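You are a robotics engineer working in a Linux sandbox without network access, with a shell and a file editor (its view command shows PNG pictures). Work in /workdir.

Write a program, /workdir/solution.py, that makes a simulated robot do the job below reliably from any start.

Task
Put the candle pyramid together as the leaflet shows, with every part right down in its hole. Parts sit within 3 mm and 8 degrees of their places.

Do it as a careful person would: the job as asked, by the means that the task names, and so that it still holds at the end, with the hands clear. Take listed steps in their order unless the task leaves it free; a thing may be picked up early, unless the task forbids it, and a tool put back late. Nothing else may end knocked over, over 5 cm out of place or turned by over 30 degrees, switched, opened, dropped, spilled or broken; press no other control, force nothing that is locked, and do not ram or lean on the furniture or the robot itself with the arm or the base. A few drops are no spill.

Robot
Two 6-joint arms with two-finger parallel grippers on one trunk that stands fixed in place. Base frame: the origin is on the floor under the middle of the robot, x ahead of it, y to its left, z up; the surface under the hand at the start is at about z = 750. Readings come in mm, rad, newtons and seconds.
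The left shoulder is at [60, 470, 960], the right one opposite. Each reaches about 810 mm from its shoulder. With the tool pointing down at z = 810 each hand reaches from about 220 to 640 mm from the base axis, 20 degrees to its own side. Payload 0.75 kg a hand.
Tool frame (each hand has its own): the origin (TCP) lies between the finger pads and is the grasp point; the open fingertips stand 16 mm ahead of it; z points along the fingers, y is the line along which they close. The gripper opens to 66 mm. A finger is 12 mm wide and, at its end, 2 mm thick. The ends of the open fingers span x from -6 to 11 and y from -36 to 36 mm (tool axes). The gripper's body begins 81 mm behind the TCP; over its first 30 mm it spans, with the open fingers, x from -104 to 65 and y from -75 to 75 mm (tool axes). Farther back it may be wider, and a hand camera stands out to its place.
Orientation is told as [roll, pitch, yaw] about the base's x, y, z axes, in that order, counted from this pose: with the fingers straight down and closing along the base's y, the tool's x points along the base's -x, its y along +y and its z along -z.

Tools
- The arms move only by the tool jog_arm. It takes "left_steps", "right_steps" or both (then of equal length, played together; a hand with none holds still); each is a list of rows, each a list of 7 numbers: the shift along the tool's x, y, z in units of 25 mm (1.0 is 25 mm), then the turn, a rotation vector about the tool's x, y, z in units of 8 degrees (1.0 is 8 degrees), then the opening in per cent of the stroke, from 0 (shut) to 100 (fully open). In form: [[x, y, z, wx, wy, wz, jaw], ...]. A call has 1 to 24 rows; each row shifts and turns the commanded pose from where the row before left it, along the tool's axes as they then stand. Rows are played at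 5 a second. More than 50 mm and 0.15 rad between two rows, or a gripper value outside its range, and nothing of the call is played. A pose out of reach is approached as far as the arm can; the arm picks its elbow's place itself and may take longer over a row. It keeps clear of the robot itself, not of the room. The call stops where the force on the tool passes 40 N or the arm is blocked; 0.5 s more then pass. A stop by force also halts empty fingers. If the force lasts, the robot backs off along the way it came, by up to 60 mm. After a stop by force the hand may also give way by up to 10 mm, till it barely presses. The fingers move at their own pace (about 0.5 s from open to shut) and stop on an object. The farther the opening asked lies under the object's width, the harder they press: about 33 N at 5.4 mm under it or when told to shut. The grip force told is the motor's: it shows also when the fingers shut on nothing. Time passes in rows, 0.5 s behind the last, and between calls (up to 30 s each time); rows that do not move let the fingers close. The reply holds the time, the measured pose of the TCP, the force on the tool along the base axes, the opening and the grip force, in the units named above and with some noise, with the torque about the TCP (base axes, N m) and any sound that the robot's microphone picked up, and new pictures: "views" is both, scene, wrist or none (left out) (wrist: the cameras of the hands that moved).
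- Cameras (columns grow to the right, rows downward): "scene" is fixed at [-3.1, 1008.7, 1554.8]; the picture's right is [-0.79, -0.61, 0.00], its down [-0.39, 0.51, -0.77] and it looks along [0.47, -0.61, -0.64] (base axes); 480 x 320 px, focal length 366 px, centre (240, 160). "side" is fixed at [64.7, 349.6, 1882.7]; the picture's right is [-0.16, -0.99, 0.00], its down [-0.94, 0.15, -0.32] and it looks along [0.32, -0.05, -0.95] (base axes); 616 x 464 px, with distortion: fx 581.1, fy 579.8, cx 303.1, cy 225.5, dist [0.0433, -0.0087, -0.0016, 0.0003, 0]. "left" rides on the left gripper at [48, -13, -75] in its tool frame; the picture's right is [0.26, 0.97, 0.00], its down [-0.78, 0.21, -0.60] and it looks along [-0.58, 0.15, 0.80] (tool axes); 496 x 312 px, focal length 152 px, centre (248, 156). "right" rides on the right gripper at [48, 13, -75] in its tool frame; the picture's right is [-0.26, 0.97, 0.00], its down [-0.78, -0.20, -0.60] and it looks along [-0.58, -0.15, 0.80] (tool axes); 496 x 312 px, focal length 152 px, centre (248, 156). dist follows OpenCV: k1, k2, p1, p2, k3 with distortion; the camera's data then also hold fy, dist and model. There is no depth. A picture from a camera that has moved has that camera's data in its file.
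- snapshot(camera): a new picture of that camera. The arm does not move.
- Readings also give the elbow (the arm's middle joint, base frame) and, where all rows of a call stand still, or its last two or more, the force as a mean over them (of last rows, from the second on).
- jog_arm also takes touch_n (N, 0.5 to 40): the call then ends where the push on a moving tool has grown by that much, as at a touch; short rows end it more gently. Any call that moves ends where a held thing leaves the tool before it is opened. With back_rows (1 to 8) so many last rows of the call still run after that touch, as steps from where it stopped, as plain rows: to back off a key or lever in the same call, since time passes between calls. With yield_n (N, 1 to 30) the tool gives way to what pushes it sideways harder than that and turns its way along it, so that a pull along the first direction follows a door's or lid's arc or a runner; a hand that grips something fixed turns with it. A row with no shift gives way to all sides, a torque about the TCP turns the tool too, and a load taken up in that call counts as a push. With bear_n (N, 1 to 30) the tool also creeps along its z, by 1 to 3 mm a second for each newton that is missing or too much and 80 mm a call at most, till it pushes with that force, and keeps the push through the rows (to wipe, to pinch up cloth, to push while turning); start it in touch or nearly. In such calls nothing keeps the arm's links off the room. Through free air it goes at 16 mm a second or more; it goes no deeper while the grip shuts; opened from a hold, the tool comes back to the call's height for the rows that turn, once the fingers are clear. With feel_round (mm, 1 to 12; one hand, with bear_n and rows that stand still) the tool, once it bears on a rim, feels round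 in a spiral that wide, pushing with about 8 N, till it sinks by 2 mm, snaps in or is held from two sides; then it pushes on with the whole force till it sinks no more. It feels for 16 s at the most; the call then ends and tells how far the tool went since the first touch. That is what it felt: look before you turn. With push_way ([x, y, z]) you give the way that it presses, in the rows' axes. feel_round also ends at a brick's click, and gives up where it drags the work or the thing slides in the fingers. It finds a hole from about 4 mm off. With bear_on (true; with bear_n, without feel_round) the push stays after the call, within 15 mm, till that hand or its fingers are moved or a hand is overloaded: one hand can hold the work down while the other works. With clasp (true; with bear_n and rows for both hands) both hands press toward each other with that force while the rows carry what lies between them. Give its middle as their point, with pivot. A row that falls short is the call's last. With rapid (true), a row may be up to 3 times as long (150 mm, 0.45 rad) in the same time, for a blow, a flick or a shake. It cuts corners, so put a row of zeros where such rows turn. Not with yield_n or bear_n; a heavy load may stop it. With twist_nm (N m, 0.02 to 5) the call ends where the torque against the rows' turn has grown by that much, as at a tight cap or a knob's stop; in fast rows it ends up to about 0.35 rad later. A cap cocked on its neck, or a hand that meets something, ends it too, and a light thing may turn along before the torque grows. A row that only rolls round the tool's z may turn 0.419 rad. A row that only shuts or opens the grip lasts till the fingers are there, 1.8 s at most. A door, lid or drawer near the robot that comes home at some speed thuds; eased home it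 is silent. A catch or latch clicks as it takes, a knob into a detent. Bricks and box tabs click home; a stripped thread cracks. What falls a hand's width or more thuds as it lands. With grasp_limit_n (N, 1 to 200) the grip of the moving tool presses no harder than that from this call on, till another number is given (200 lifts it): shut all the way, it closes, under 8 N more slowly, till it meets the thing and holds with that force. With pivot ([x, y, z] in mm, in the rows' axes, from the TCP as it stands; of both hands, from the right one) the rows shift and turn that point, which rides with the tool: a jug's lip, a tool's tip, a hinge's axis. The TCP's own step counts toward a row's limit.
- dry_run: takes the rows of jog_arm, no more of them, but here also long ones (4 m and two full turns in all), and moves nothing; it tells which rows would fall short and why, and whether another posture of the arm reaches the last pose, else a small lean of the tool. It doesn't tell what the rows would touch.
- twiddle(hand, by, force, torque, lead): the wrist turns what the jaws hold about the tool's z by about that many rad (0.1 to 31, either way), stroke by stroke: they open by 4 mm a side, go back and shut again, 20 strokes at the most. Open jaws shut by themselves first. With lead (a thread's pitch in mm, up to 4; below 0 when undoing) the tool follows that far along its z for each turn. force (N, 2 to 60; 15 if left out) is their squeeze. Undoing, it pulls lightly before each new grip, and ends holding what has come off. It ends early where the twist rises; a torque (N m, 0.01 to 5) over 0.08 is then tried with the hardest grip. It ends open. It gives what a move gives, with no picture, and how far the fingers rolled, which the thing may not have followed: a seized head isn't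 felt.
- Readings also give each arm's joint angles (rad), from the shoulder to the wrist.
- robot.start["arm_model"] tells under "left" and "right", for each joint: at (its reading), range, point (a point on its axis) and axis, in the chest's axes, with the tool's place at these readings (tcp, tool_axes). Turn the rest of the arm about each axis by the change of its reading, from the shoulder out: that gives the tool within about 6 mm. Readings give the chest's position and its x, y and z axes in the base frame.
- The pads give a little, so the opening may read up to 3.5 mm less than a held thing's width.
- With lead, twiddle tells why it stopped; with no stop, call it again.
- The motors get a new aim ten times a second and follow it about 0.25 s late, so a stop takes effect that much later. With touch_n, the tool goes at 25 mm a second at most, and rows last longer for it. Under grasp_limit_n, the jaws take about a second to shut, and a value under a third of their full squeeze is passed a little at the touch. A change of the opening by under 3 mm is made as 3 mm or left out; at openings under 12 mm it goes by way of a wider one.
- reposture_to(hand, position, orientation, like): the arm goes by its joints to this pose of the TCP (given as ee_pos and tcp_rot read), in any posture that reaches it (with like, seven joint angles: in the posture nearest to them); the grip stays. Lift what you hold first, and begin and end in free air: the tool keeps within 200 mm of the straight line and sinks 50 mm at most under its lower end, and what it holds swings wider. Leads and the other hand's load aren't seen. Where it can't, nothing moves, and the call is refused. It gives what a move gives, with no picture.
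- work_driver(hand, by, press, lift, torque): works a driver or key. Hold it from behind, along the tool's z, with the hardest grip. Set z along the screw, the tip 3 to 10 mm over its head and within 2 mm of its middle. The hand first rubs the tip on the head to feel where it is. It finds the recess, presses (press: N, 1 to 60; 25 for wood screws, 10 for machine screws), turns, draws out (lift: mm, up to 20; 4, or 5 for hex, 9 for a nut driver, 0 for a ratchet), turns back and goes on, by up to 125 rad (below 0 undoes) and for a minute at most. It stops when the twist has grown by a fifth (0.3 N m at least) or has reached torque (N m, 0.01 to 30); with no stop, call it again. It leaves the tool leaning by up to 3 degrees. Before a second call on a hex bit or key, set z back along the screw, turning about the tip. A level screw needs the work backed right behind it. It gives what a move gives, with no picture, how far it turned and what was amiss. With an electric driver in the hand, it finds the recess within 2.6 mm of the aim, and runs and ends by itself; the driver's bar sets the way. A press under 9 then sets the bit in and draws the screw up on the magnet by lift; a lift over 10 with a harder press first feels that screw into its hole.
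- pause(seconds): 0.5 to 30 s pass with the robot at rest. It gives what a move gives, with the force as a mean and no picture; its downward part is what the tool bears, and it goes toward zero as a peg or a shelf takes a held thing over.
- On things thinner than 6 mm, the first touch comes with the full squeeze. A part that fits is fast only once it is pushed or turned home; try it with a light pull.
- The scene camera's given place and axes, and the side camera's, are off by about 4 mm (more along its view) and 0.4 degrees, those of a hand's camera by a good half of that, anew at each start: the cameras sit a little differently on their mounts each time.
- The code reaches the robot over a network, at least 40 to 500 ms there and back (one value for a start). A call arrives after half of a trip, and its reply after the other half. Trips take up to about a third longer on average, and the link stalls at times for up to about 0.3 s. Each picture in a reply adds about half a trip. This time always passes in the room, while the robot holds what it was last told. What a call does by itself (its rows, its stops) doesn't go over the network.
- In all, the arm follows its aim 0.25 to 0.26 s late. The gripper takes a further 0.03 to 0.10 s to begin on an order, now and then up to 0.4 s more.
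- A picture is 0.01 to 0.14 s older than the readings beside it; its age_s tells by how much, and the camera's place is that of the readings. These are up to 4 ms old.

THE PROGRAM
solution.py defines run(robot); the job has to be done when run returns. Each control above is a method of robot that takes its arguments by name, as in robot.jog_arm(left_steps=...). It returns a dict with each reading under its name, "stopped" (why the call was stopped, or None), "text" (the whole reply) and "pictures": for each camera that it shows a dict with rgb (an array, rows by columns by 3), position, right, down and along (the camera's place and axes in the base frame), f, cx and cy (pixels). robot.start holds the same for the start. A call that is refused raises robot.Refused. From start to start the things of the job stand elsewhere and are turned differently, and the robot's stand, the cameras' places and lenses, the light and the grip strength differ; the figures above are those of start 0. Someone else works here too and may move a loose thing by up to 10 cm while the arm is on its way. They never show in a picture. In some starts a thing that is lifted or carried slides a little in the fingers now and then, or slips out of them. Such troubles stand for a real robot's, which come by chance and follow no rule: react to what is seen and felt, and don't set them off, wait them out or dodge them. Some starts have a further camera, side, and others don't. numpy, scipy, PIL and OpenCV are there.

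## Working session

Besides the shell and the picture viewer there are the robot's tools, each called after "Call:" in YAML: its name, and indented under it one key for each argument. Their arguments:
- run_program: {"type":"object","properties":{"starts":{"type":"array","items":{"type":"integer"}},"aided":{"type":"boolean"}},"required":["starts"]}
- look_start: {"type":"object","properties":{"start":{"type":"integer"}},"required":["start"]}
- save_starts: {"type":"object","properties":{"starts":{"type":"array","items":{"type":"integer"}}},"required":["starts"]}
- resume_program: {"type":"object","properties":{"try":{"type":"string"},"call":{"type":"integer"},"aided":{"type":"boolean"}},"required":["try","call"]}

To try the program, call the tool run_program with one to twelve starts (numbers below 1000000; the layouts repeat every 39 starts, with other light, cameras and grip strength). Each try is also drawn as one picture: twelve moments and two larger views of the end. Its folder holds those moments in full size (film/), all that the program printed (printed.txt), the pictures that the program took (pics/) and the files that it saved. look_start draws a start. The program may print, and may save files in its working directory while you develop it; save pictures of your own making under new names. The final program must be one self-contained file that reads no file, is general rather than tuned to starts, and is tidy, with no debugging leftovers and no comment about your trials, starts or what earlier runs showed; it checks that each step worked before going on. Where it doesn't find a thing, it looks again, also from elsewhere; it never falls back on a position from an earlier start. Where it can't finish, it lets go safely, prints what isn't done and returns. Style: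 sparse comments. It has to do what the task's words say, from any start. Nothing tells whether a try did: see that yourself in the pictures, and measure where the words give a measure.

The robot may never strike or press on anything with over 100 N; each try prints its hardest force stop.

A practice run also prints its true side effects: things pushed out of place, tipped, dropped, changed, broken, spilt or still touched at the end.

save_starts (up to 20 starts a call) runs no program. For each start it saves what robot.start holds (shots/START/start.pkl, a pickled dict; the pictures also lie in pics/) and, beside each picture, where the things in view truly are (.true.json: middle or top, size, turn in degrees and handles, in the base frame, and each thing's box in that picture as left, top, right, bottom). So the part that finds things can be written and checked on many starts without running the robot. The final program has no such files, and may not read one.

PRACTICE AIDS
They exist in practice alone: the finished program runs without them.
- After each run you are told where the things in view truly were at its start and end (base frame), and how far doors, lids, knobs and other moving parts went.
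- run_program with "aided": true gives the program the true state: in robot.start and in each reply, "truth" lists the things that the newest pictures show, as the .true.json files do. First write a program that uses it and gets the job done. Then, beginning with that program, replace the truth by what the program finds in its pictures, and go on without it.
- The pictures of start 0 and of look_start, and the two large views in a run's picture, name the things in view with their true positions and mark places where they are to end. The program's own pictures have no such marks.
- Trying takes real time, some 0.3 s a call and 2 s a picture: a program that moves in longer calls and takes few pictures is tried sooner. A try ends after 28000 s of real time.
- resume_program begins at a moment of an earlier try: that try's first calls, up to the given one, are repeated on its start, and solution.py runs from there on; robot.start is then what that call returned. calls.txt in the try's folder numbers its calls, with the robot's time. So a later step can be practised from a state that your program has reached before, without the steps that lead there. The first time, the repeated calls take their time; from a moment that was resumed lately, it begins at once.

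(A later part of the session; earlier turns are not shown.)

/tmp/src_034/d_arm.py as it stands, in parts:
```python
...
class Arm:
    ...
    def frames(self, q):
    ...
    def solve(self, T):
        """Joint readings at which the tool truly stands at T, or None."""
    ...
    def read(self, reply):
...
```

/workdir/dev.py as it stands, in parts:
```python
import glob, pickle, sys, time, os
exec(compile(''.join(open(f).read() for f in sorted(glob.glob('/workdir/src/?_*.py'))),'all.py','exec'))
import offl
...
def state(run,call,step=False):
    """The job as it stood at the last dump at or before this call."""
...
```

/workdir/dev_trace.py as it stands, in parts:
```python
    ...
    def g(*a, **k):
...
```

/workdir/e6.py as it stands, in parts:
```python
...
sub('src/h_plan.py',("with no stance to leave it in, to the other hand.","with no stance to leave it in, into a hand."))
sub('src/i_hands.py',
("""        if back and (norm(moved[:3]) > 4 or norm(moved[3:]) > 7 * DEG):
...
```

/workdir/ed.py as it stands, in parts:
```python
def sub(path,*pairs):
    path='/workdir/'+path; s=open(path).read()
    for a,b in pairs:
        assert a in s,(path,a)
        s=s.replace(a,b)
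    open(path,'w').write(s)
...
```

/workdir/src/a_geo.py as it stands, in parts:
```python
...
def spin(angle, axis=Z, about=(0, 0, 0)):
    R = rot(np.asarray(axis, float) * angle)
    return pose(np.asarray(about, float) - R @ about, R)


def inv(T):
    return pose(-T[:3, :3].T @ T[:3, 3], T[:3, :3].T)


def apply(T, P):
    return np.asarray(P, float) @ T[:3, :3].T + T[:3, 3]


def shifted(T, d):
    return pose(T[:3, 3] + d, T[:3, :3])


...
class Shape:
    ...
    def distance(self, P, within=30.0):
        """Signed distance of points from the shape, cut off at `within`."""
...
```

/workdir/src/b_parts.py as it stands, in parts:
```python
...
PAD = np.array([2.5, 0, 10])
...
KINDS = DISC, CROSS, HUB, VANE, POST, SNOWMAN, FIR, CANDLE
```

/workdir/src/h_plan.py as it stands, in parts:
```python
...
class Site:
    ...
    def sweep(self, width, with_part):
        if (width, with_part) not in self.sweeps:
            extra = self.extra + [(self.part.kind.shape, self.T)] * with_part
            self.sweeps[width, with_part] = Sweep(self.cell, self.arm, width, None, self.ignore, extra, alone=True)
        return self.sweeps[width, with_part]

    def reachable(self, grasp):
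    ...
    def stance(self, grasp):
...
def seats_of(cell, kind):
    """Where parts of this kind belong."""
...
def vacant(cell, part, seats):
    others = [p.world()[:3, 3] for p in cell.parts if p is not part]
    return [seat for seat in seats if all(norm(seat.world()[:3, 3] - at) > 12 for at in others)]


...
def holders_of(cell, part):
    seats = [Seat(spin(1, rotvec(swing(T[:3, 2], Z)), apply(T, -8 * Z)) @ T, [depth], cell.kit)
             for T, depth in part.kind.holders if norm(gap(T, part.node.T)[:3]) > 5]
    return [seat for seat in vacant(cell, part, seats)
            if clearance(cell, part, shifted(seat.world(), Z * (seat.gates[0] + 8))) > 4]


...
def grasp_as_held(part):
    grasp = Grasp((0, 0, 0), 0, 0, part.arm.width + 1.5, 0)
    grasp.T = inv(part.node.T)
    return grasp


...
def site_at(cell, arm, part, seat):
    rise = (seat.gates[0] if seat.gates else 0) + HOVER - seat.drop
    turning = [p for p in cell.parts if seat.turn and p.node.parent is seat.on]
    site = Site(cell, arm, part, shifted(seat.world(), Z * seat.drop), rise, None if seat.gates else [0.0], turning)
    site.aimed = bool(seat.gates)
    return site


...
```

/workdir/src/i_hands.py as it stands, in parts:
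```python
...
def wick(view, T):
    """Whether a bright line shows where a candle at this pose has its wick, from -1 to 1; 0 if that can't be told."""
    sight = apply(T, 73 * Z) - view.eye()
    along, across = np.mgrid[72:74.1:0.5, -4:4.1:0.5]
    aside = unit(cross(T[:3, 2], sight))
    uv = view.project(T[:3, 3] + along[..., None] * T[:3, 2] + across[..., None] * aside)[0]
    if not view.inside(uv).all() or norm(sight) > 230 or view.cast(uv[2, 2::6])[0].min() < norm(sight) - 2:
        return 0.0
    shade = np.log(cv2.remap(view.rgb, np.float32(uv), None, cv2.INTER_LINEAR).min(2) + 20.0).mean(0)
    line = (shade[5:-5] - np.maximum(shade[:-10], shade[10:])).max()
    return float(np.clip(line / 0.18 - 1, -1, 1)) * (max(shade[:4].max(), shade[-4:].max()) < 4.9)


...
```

```bash
cd /workdir && python - <<'EOF'
import sys; sys.path.insert(0,'/workdir')
from ed import *
sub('src/i_hands.py',('''    return float(np.clip(line / 0.18 - 1, -1, 1)) * (max(shade[:4].max(), shade[-4:].max()) < 4.9)
''','''    on_dark = max(shade[:4].max(), shade[-4:].max()) < 4.9
    return float(np.clip(line / 0.18 - 1, -1, 1) if on_dark else line > 0.4)
'''))
EOF
cat > t102.py <<'EOF'
exec(open('dev.py').read())
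def worst(sweep,q,T=None):
    T=sweep.arm.hand(q) if T is None else T; P=apply(T,sweep.points); elbow,wrist=sweep.arm.frames(q)[1][2:4]
    P,m=np.vstack([P,np.linspace(elbow,wrist,8)]),np.r_[sweep.margins,np.full(8,50)]
    names={id(s):n for n,s in globals().items() if isinstance(s,Shape)}; names.update({id(k.shape):k.name for k in KINDS})
    r=sorted(((round(float((s.distance(apply(b,P),200)-m).min()),1),names.get(id(s),'finger'),apply(inv(T),P[(s.distance(apply(b,P),200)-m).argmin()]).round().tolist()) for s,b,mid in sweep.bodies))
    return r[:1]
for run,n in eval(sys.argv[1]):
    j=state(run,n); c=j.cell; p=next(p for p in c.parts if p.arm); arm=p.arm; g=grasp_as_held(p)
    print(run,n,p.kind.name,arm.side,'pad at',apply(g.T,PAD),'z',g.T[:3,2],'y',g.T[:3,1],'w',arm.width)
    for seat in vacant(c,p,seats_of(c,p.kind))[:2]+holders_of(c,p)[:3]:
        site=site_at(c,arm,p,seat); R=site.reachable(g); st=site.stance(g)
        print(' seat',seat.final,seat.T[:3,3],'rise',site.rise,len(R),st and st.cost)
        for cost,a in R[:1] if not st else ():
            hand=site.T@spin(a)@g.T; q=arm.solve(hand)
            print('   ',cost,q,[arm.solve(shifted(hand,Z*site.rise)) is not None],q is not None and (worst(site.sweep(g.width,False),q),worst(site.sweep(g.width+8,True),q),worst(site.sweep(g.width+20,True),q)))
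EOF
python t102.py "[('035_start135',731),('035_start137',1081),('035_start136',796),('035_start147',870)]"
```

```text
035_start135 731 hub shaft left pad at [ -0.98   1.1  155.99] z [ 0.35 -0.36 -0.87] y [0.72 0.7  0.  ] w 13.7
 seat True [ 0.   0.  38.7] rise 117.1 24 None
    0.25640505859652585 [-0.56  0.29  1.59  0.33  0.82 -0.59] [True] ([(44.5, 'cross frame', [7.0, 8.0, 18.0])], [(-0.5, 'hub shaft', [7.0, 12.0, 18.0])], [(-0.5, 'hub shaft', [7.0, 18.0, 18.0])])
 seat False [  64.5 -175.1   -0.5] rise 46.0 8 None
    0.08796559212334842 [-0.67  0.87  0.73  0.05  1.04 -0.03] [True] ([(43.8, 'cross frame', [68.0, 32.0, -58.0])], [(-0.5, 'hub shaft', [7.0, 12.0, 18.0])], [(-0.5, 'hub shaft', [7.0, 18.0, 18.0])])
035_start137 1081 vane left pad at [ 1.98 -0.03  8.11] z [ 0.48  0.   -0.87] y [-0.01  1.   -0.01] w 3.2
 seat True [ 22.35   0.   146.2 ] rise 31.0 1 None
    1.8532825149667302 [-0.63  0.49  1.28  0.57  1.24 -1.44] [True] ([(-1.9, 'hub shaft', [14.0, 5.0, -11.0])], [(-1.5, 'hub shaft', [7.0, 7.0, 18.0])], [(-1.5, 'hub shaft', [7.0, 13.0, 18.0])])
 seat True [ 11.18  19.36 146.2 ] rise 31.0 1 None
    1.8400321975371532 [-0.59  0.82  0.71  0.44  1.91 -2.24] [True] ([(-1.9, 'hub shaft', [14.0, 5.0, -11.0])], [(-1.5, 'hub shaft', [7.0, 7.0, 18.0])], [(-2.5, 'vane', [11.0, 20.0, -0.0])])
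 seat False [-185.3   254.51   16.21] rise 29.6 1 None
    0.5403886536503328 [-0.29  0.27  2.38  0.78  0.74 -2.42] [True] ([(-0.5, 'KIT', [7.0, 3.0, 18.0])], [(-0.5, 'KIT', [7.0, 7.0, 18.0])], [(-0.5, 'KIT', [7.0, -13.0, 18.0])])
 seat False [-95.7  254.51  16.21] rise 29.6 1 None
    0.49564634270658375 [-0.22  0.44  2.04  0.72  0.85 -2.24] [True] ([(-0.5, 'KIT', [7.0, 3.0, 18.0])], [(-0.5, 'KIT', [7.0, 7.0, 18.0])], [(-0.5, 'KIT', [7.0, 13.0, 18.0])])
 seat False [-185.   -314.71   16.21] rise 29.6 1 None
    0.246304378993198 [-1.05  0.85  1.23 -0.35  0.62  0.83] [True] ([(-0.5, 'KIT', [7.0, 3.0, 18.0])], [(-0.5, 'KIT', [7.0, 7.0, 18.0])], [(-0.5, 'KIT', [7.0, 13.0, 18.0])])
035_start136 796 vane left pad at [ 4.64 -0.54 11.55] z [-0.01 -0.01 -1.  ] y [ 0.01  1.   -0.01] w 2.8
 seat True [ 22.35   0.   146.2 ] rise 31.0 1 None
    0.02816573250936253 [-0.48  0.75  0.73  0.02  1.66  0.18] [True] ([(2.5, 'hub shaft', [-0.0, 3.0, 18.0])], [(2.5, 'hub shaft', [-0.0, 7.0, 18.0])], [(2.5, 'hub shaft', [-0.0, 13.0, 18.0])])
 seat True [ 11.18  19.36 146.2 ] rise 31.0 1 0.8923195639461132
 seat False [-185.3   254.51   16.21] rise 29.6 1 0.4117818872762455
 seat False [-95.7  254.51  16.21] rise 29.6 1 0.4145085639230843
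 seat False [  69.1  -314.71   16.21] rise 29.6 0 None
035_start147 870 vane left pad at [ 5.35  0.08 13.04] z [-0.02 -0.01 -1.  ] y [-0.01  1.   -0.01] w 2.9
 seat True [ 22.35   0.   146.2 ] rise 31.0 1 0.33587502352409737
 seat True [ 11.18  19.36 146.2 ] rise 31.0 1 None
    1.5573256463705405 [-0.43  0.76  0.68 -0.08  1.71  0.06] [True] ([(3.5, 'hub shaft', [-0.0, 3.0, 18.0])], [(3.3, 'vane', [3.0, 7.0, 15.0])], [(3.5, 'hub shaft', [-0.0, 13.0, 18.0])])
 seat False [-95.7  254.51  16.21] rise 29.6 1 0.18601382272451267
```

```bash
cd /workdir && wc -l src/*.py && cat build.sh && cat src/h_plan.py
```

```text
   294 src/a_geo.py
   180 src/b_parts.py
   249 src/c_vision.py
   164 src/d_arm.py
   317 src/e_cell.py
   225 src/f_paths.py
   174 src/g_find.py
   309 src/h_plan.py
   538 src/i_hands.py
   401 src/j_job.py
  2851 total
cat src/[a-z]_*.py "$@" > solution.py


# ---------------------------------------------------------------- choosing grasps

def awkwardness(arm, q):
    near_limit = np.maximum(0.25 - np.minimum(q - arm.low, arm.high - q), 0).sum()
    return 6 * near_limit + 0.35 * abs(q[3]) + 0.12 * abs(q[5]) + 3 * max(0.75 - q[2], 0) + 2 * max(0.5 - q[4], 0)


def bad_memories(cell, hand):
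    return sum(1.5 for T in cell.failed if norm(hand[:3, 3] - T[:3, 3]) < 12 and norm(gap(hand, T)[3:]) < 18 * DEG)


class Stance:
    """How an arm takes or leaves a part: the grasp, the part's pose, the opening and the clear way in and out."""

    def __init__(self, site, grasp, T, opening, way, cost):
        self.arm, self.rise = site.arm, site.rise
        self.grasp, self.T, self.opening, self.way, self.cost = grasp, T, opening, way, cost


def clearance(cell, part, T, within=10.0, ignore=()):
    """The least distance of a part at this pose from the kit and the other parts."""
    P = apply(T, part.kind.points)
    bodies = [(b.shape, b.world()) for b in (*cell.fixtures, cell.room)]
    bodies += [(p.kind.shape, p.world()) for p in cell.parts if p is not part and p not in ignore]
    return min(shape.distance(apply(inv(U), P), within).min() for shape, U in bodies)


class Site:
    """A pose of a part, with the stances that an arm has there.

    `rise` is how far the part is lifted out or lowered in, and `aimed` tells that its tip has to be in view."""

    def __init__(self, cell, arm, part, T, rise=10.0, spins=None, ignore=()):
        self.cell, self.arm, self.part, self.T = cell, arm, part, T
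        self.spins, self.ignore = part.kind.spins() if spins is None else spins, [part, *ignore]
        clear = (h for h in np.arange(rise, 160, 6) if clearance(cell, part, shifted(T, Z * h), ignore=ignore) > 6)
        self.rise = rise and next(clear, 160)
        self.sweeps, self.reached, self.best, self.aimed, self.extra = {}, {}, {}, False, []

    def sweep(self, width, with_part):
        if (width, with_part) not in self.sweeps:
            extra = self.extra + [(self.part.kind.shape, self.T)] * with_part
            self.sweeps[width, with_part] = Sweep(self.cell, self.arm, width, None, self.ignore, extra, alone=True)
        return self.sweeps[width, with_part]

    def reachable(self, grasp):
        if grasp not in self.reached:
            arm, found = self.arm, []
            tip = inv(grasp.T @ arm.mount)[:3, 3]
            blind = self.aimed * min(max(math.atan2(abs(tip[1]), tip[2]) / DEG - 42, 0) / 10, 2.5) ** 2
            for a in self.spins:
                q = arm.ik(self.T @ spin(a) @ grasp.T)
                if arm.allows(q):
                    found.append((blind + awkwardness(arm, q) + bad_memories(self.cell, self.T @ spin(a) @ grasp.T), a))
            self.reached[grasp] = sorted(found)
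        return self.reached[grasp]

    def bound(self, grasp):
        found = self.reachable(grasp)
        return found[0][0] if found else math.inf

    def stance(self, grasp):
        if grasp not in self.best:
            best = None
            for cost, a in self.reachable(grasp):
                if best and cost >= best.cost:
                    break
                found = self.check(grasp, self.T @ spin(a), cost)
                if found and (best is None or found.cost < best.cost):
                    best = found
            self.best[grasp] = best
        return self.best[grasp]

    def room(self, sweep, hand, moves, enough):
        """The least room of the hand at these shifts of its pose; negative where the arm doesn't reach."""
        for move in (moves[-1], *moves[:-1]):
            T = shifted(hand, move)
            q = self.arm.solve(T)
            reached = q is not None and q[2] > 0.5 and np.minimum(q - self.arm.low, self.arm.high - q).min() > 0.02
            enough = sweep.room(q, T, enough) if reached else -9.0
            if enough < 0:
                break
        return enough

    def check(self, grasp, T, cost):
        hand = T @ grasp.T
        lifts = np.outer(np.linspace(0, self.rise, 2 + int(self.rise / 15)), Z)
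        held = self.room(self.sweep(grasp.width, False), hand, lifts, 6.0)
        best = None
        for spare, extra in ((20, 0), (13, 0.4), (8, 1)) if held >= 0 else ():
            opening = min(grasp.width + spare, 66)
            for way in (-hand[:3, 2], unit(Z - hand[:3, 2]), Z):
                room = self.room(self.sweep(opening, True), hand, np.outer((0, 0.25, 0.6, 1), way * BACK_OFF), held)
                if room >= 0:
                    total = cost + extra + 3 * (1 - room / 6) ** 2
                    if best is None or total < best.cost:
                        best = Stance(self, grasp, T, opening, way, total)
                    if room >= 2:
                        return best
        return best


def transfer(source, target, limit=math.inf):
    """The cheapest grasp that works at both sites: its cost and the two stances."""
    best = None
    bounds = [(g.cost + source.bound(g) + target.bound(g), k) for k, g in enumerate(source.part.kind.grasps)]
    for bound, k in sorted(bounds):
        if bound >= limit:
            break
        grasp = source.part.kind.grasps[k]
        take = source.stance(grasp)
        leave = take and target.stance(grasp)
        if leave and grasp.cost + take.cost + leave.cost < limit:
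            limit = grasp.cost + take.cost + leave.cost
            best = limit, take, leave
    return best


def meeting(cell, part):
    """The holding arm's posture and the other arm's stance for passing a part from hand to hand."""
    giver, taker, found = part.arm, cell.other(part.arm), []
    for _ in range(2500):
        at = RNG.uniform((330, -150, 880), (520, 150, 1080))
        T = pose(at, rot(unit(RNG.normal(size=3)) * math.pi * RNG.random() ** 0.4))
        q = giver.ik(T @ inv(part.node.T))
        for grasp in part.kind.grasps if giver.allows(q) and awkwardness(giver, q) < 1.5 else ():
            other = taker.ik(T @ grasp.T) if grasp.cost < 1.3 else None
            if taker.allows(other):
                cost = awkwardness(giver, q) + awkwardness(taker, other) + grasp.cost + at[2] / 150
                found.append((cost, len(found), q, grasp))
    sweep = sweep_now(cell, giver)
    for _, _, q, grasp in sorted(found)[:400]:
        if sweep.room(q, enough=25.0) > 24:
            site = Site(cell, taker, part, giver.hand(q) @ part.node.T, 0)
            site.extra = hand_bodies(giver, q, giver.width)
            stance = site.stance(grasp)
            if stance and stance.cost < 3:
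                return q, stance
    raise Trouble('the hands have no place to meet')


def seats_of(cell, kind):
    """Where parts of this kind belong."""
    home = {part.kind: part.node for part in cell.parts if part.seat}
    if kind in (FIR, SNOWMAN):
        return [Seat(pose((x, 0, 19.3)), [8], home[DISC], True) for x in (PEG_AT, -PEG_AT) if DISC in home]
    if kind is VANE:
        return [Seat(spin(k * math.pi / 3) @ pose((SLOT_AT + 0.25, 0, 146.2)), [15], home[HUB], True)
                for k in range(6) if HUB in home]
    at, gates = {DISC: ((0, 0, 6.7), [18.4]), POST: ((POST_AT, POST_AT, 4.8), [15]), CROSS: ((0, 0, 129.3), [18]),
                 CANDLE: ((CUP_AT, 0, 21.5), [12.4]), HUB: ((0, 0, 38.7), [101.1, 17])}[kind]
    return [Seat(pose(apply(spin(a), at)), gates, cell.base, True) for a in QUARTERS[:kind.count]]


def vacant(cell, part, seats):
    others = [p.world()[:3, 3] for p in cell.parts if p is not part]
    return [seat for seat in seats if all(norm(seat.world()[:3, 3] - at) > 12 for at in others)]


def in_the_way(cell, kind, seat):
    """The loose parts that lie in a seat or over it."""
    P = np.vstack([apply(seat.world(), kind.points) + Z * h for h in (0, 12, 24)])
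    return [p for p in cell.parts if not p.seat and p.kind.shape.distance(apply(inv(p.world()), P), 2.0).min() < 1]


def in_holder(part):
    """The pose of the holder in which a part stands or leans, or None."""
    for T, depth in part.kind.holders:
        mouth = apply(inv(part.node.T) @ T, depth * Z)
        if norm(mouth[:2]) < 5 and abs(mouth[2] - depth) < 13 and angle(T[:3, 2], part.node.T[:3, 2]) < 20 * DEG:
            return T
    return None


def holders_of(cell, part):
    seats = [Seat(spin(1, rotvec(swing(T[:3, 2], Z)), apply(T, -8 * Z)) @ T, [depth], cell.kit)
             for T, depth in part.kind.holders if norm(gap(T, part.node.T)[:3]) > 5]
    return [seat for seat in vacant(cell, part, seats)
            if clearance(cell, part, shifted(seat.world(), Z * (seat.gates[0] + 8))) > 4]


def spots_of(cell, part, R, most):
    """Free places on the mat to lay a part at, tipped by R; those that suit both arms come first."""
    kind, found = part.kind, []
    height = 1 - (kind.points @ R[2]).min()
    for x, y, turn in itertools.product(range(-200, 50, 40), range(-400, 400, 40), range(0, 360, 30)):
        Q = rot(Z * turn * DEG) @ R
        T = pose((x, y, height) - Q @ kind.key * (1, 1, 0), Q)
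        P = apply(T, kind.points[::6]) * (1, 1, 0)
        if P[:, 0].min() > MAT_X[0] + 10 and KIT.distance(P + 13 * Z, 13.0).min() > 12.5:
            far = [norm(apply(cell.kit.T @ T, (0, 0, 0)) - arm.shoulder) for arm in cell.arms]
            found.append((max(far) + RNG.uniform(0, 60), len(found), Seat(T, [], cell.kit)))
    free = (seat for _, _, seat in sorted(found) if clearance(cell, part, shifted(seat.world(), Z * 20), 20.0) > 18)
    return list(itertools.islice(free, most))


def grasp_as_held(part):
    grasp = Grasp((0, 0, 0), 0, 0, part.arm.width + 1.5, 0)
    grasp.T = inv(part.node.T)
    return grasp


def lay_down(cell, part):
    """The hand's pose for leaving a held part on the mat, the height to come from, the opening and the way back."""
    arm, grasp = part.arm, grasp_as_held(part)
    for R in (part.kind.lying, part.kind.rests[0], swing(part.node.T[:3, :3].T @ -Z, Z)):
        for seat in spots_of(cell, part, R, 60) if R is not None else ():
            stance = Site(cell, arm, part, shifted(seat.world(), 4 * Z)).stance(grasp)
            if stance and stance.cost < 4:
                return stance.T @ grasp.T, stance.rise, stance.opening, stance.way
    sweep, found = sweep_now(cell, arm), []
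    places = itertools.product(range(-180, 50, 40), range(-400, 400, 40))
    for (x, y), heading, tilt in itertools.product(places, range(-90, 91, 45), (0, 30)):
        R = tool(heading * DEG, tilt * DEG)
        hand = pose(apply(cell.kit.T, (x, y, 6 - ((sweep.points @ R[2]) - sweep.margins).min())), R)
        low, high = arm.solve(hand), arm.solve(shifted(hand, 25 * Z))
        if low is not None and high is not None and sweep.room(low) > 3:
            found.append((awkwardness(arm, low) - sweep.room(high, enough=30.0) / 10 - x / 100, len(found), hand))
    if not found:
        raise Trouble('there is no place for the %s' % part.kind.name)
    return min(found)[2], 25, min(arm.width + 15, 66), Z


def site_at(cell, arm, part, seat):
    rise = (seat.gates[0] if seat.gates else 0) + HOVER - seat.drop
    turning = [p for p in cell.parts if seat.turn and p.node.parent is seat.on]
    site = Site(cell, arm, part, shifted(seat.world(), Z * seat.drop), rise, None if seat.gates else [0.0], turning)
    site.aimed = bool(seat.gates)
    return site


class Move:
    """A part's way from where it is to a seat, in one grasp; with no stance to leave it in, into a hand."""

    def __init__(self, part, seat, cost, take, leave):
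        self.part, self.seat, self.cost, self.take, self.leave = part, seat, cost, take, leave
        self.fair = cost < (9.0 if seat.final else 11.5)


class Planner:
    """Finds the next move, by way of a holder or the mat where no single grasp will do."""

    GOOD, RELAY = 4.5, 1.5

    def __init__(self, cell):
        self.cell, self.sites = cell, {}

    def site(self, arm, part, seat):
        if (arm, part, seat) not in self.sites:
            self.sites[arm, part, seat] = (site_at(self.cell, arm, part, seat) if seat else
                                           Site(self.cell, arm, part, part.world()))
        return self.sites[arm, part, seat]

    def direct(self, part, seat, limit=math.inf, source=None):
        best = None
        for arm, extra in zip(self.cell.arms, (seat.cost, seat.cost + 0.5)):
            found = transfer(self.site(arm, part, source), self.site(arm, part, seat), limit - extra)
            if found:
                limit = found[0] + extra
                best = Move(part, seat, limit, *found[1:])
        return best

    def relayed(self, part, seats, stops, limit):
        best = None
        for stop in stops:
            first = self.direct(part, stop, limit - self.RELAY)
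            for seat in seats if first else ():
                second = self.direct(part, seat, limit - self.RELAY - first.cost, stop)
                if second:
                    limit = first.cost + self.RELAY + second.cost
                    best = Move(part, stop, limit, first.take, first.leave)
            if limit < 2 * self.GOOD - 1:
                break
        return best

    def plan(self, parts, seats):
        """The first move toward bringing one of the parts to one of the seats."""
        best = None
        for part, seat in itertools.product(parts, seats):
            best = self.direct(part, seat, best.cost if best else math.inf) or best
        for part in parts if not best or best.cost > self.GOOD else ():
            best = self.relayed(part, seats, holders_of(self.cell, part), best.cost if best else math.inf) or best
        return best or self.rescue(parts)

    def rescue(self, parts):
        """A fallen vane that suits no ordinary grasp is picked up in whatever way it offers."""
        best, limit = None, math.inf
        for part, arm in itertools.product(parts, self.cell.arms):
            site, extra = self.site(arm, part, None), 3 if part.node.T[2, 2] < 0.85 else 10
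            for grasp in PICKUPS if part.kind is VANE and in_holder(part) is None else ():
                stance = site.bound(grasp) + grasp.cost + extra < limit and site.stance(grasp)
                if stance and stance.cost + grasp.cost + extra < limit:
                    limit = stance.cost + grasp.cost + extra
                    best = Move(part, Seat(part.node.T, [], self.cell.kit), limit, stance, None)
        return best

    def detour(self, parts, seats, limit):
        """A first move by way of the mat; from there it may take a holder as well to get to a seat."""
        for part in parts:
            if part.kind.lying is not None and part.moves < 4:
                spots = spots_of(self.cell, part, part.kind.lying, 150)
                best = self.relayed(part, seats, spots, limit)
                if not best and limit == math.inf and in_holder(part) is None:
                    best = self.relayed(part, holders_of(self.cell, part), spots, limit)
                if best:
                    return best
        return None
```

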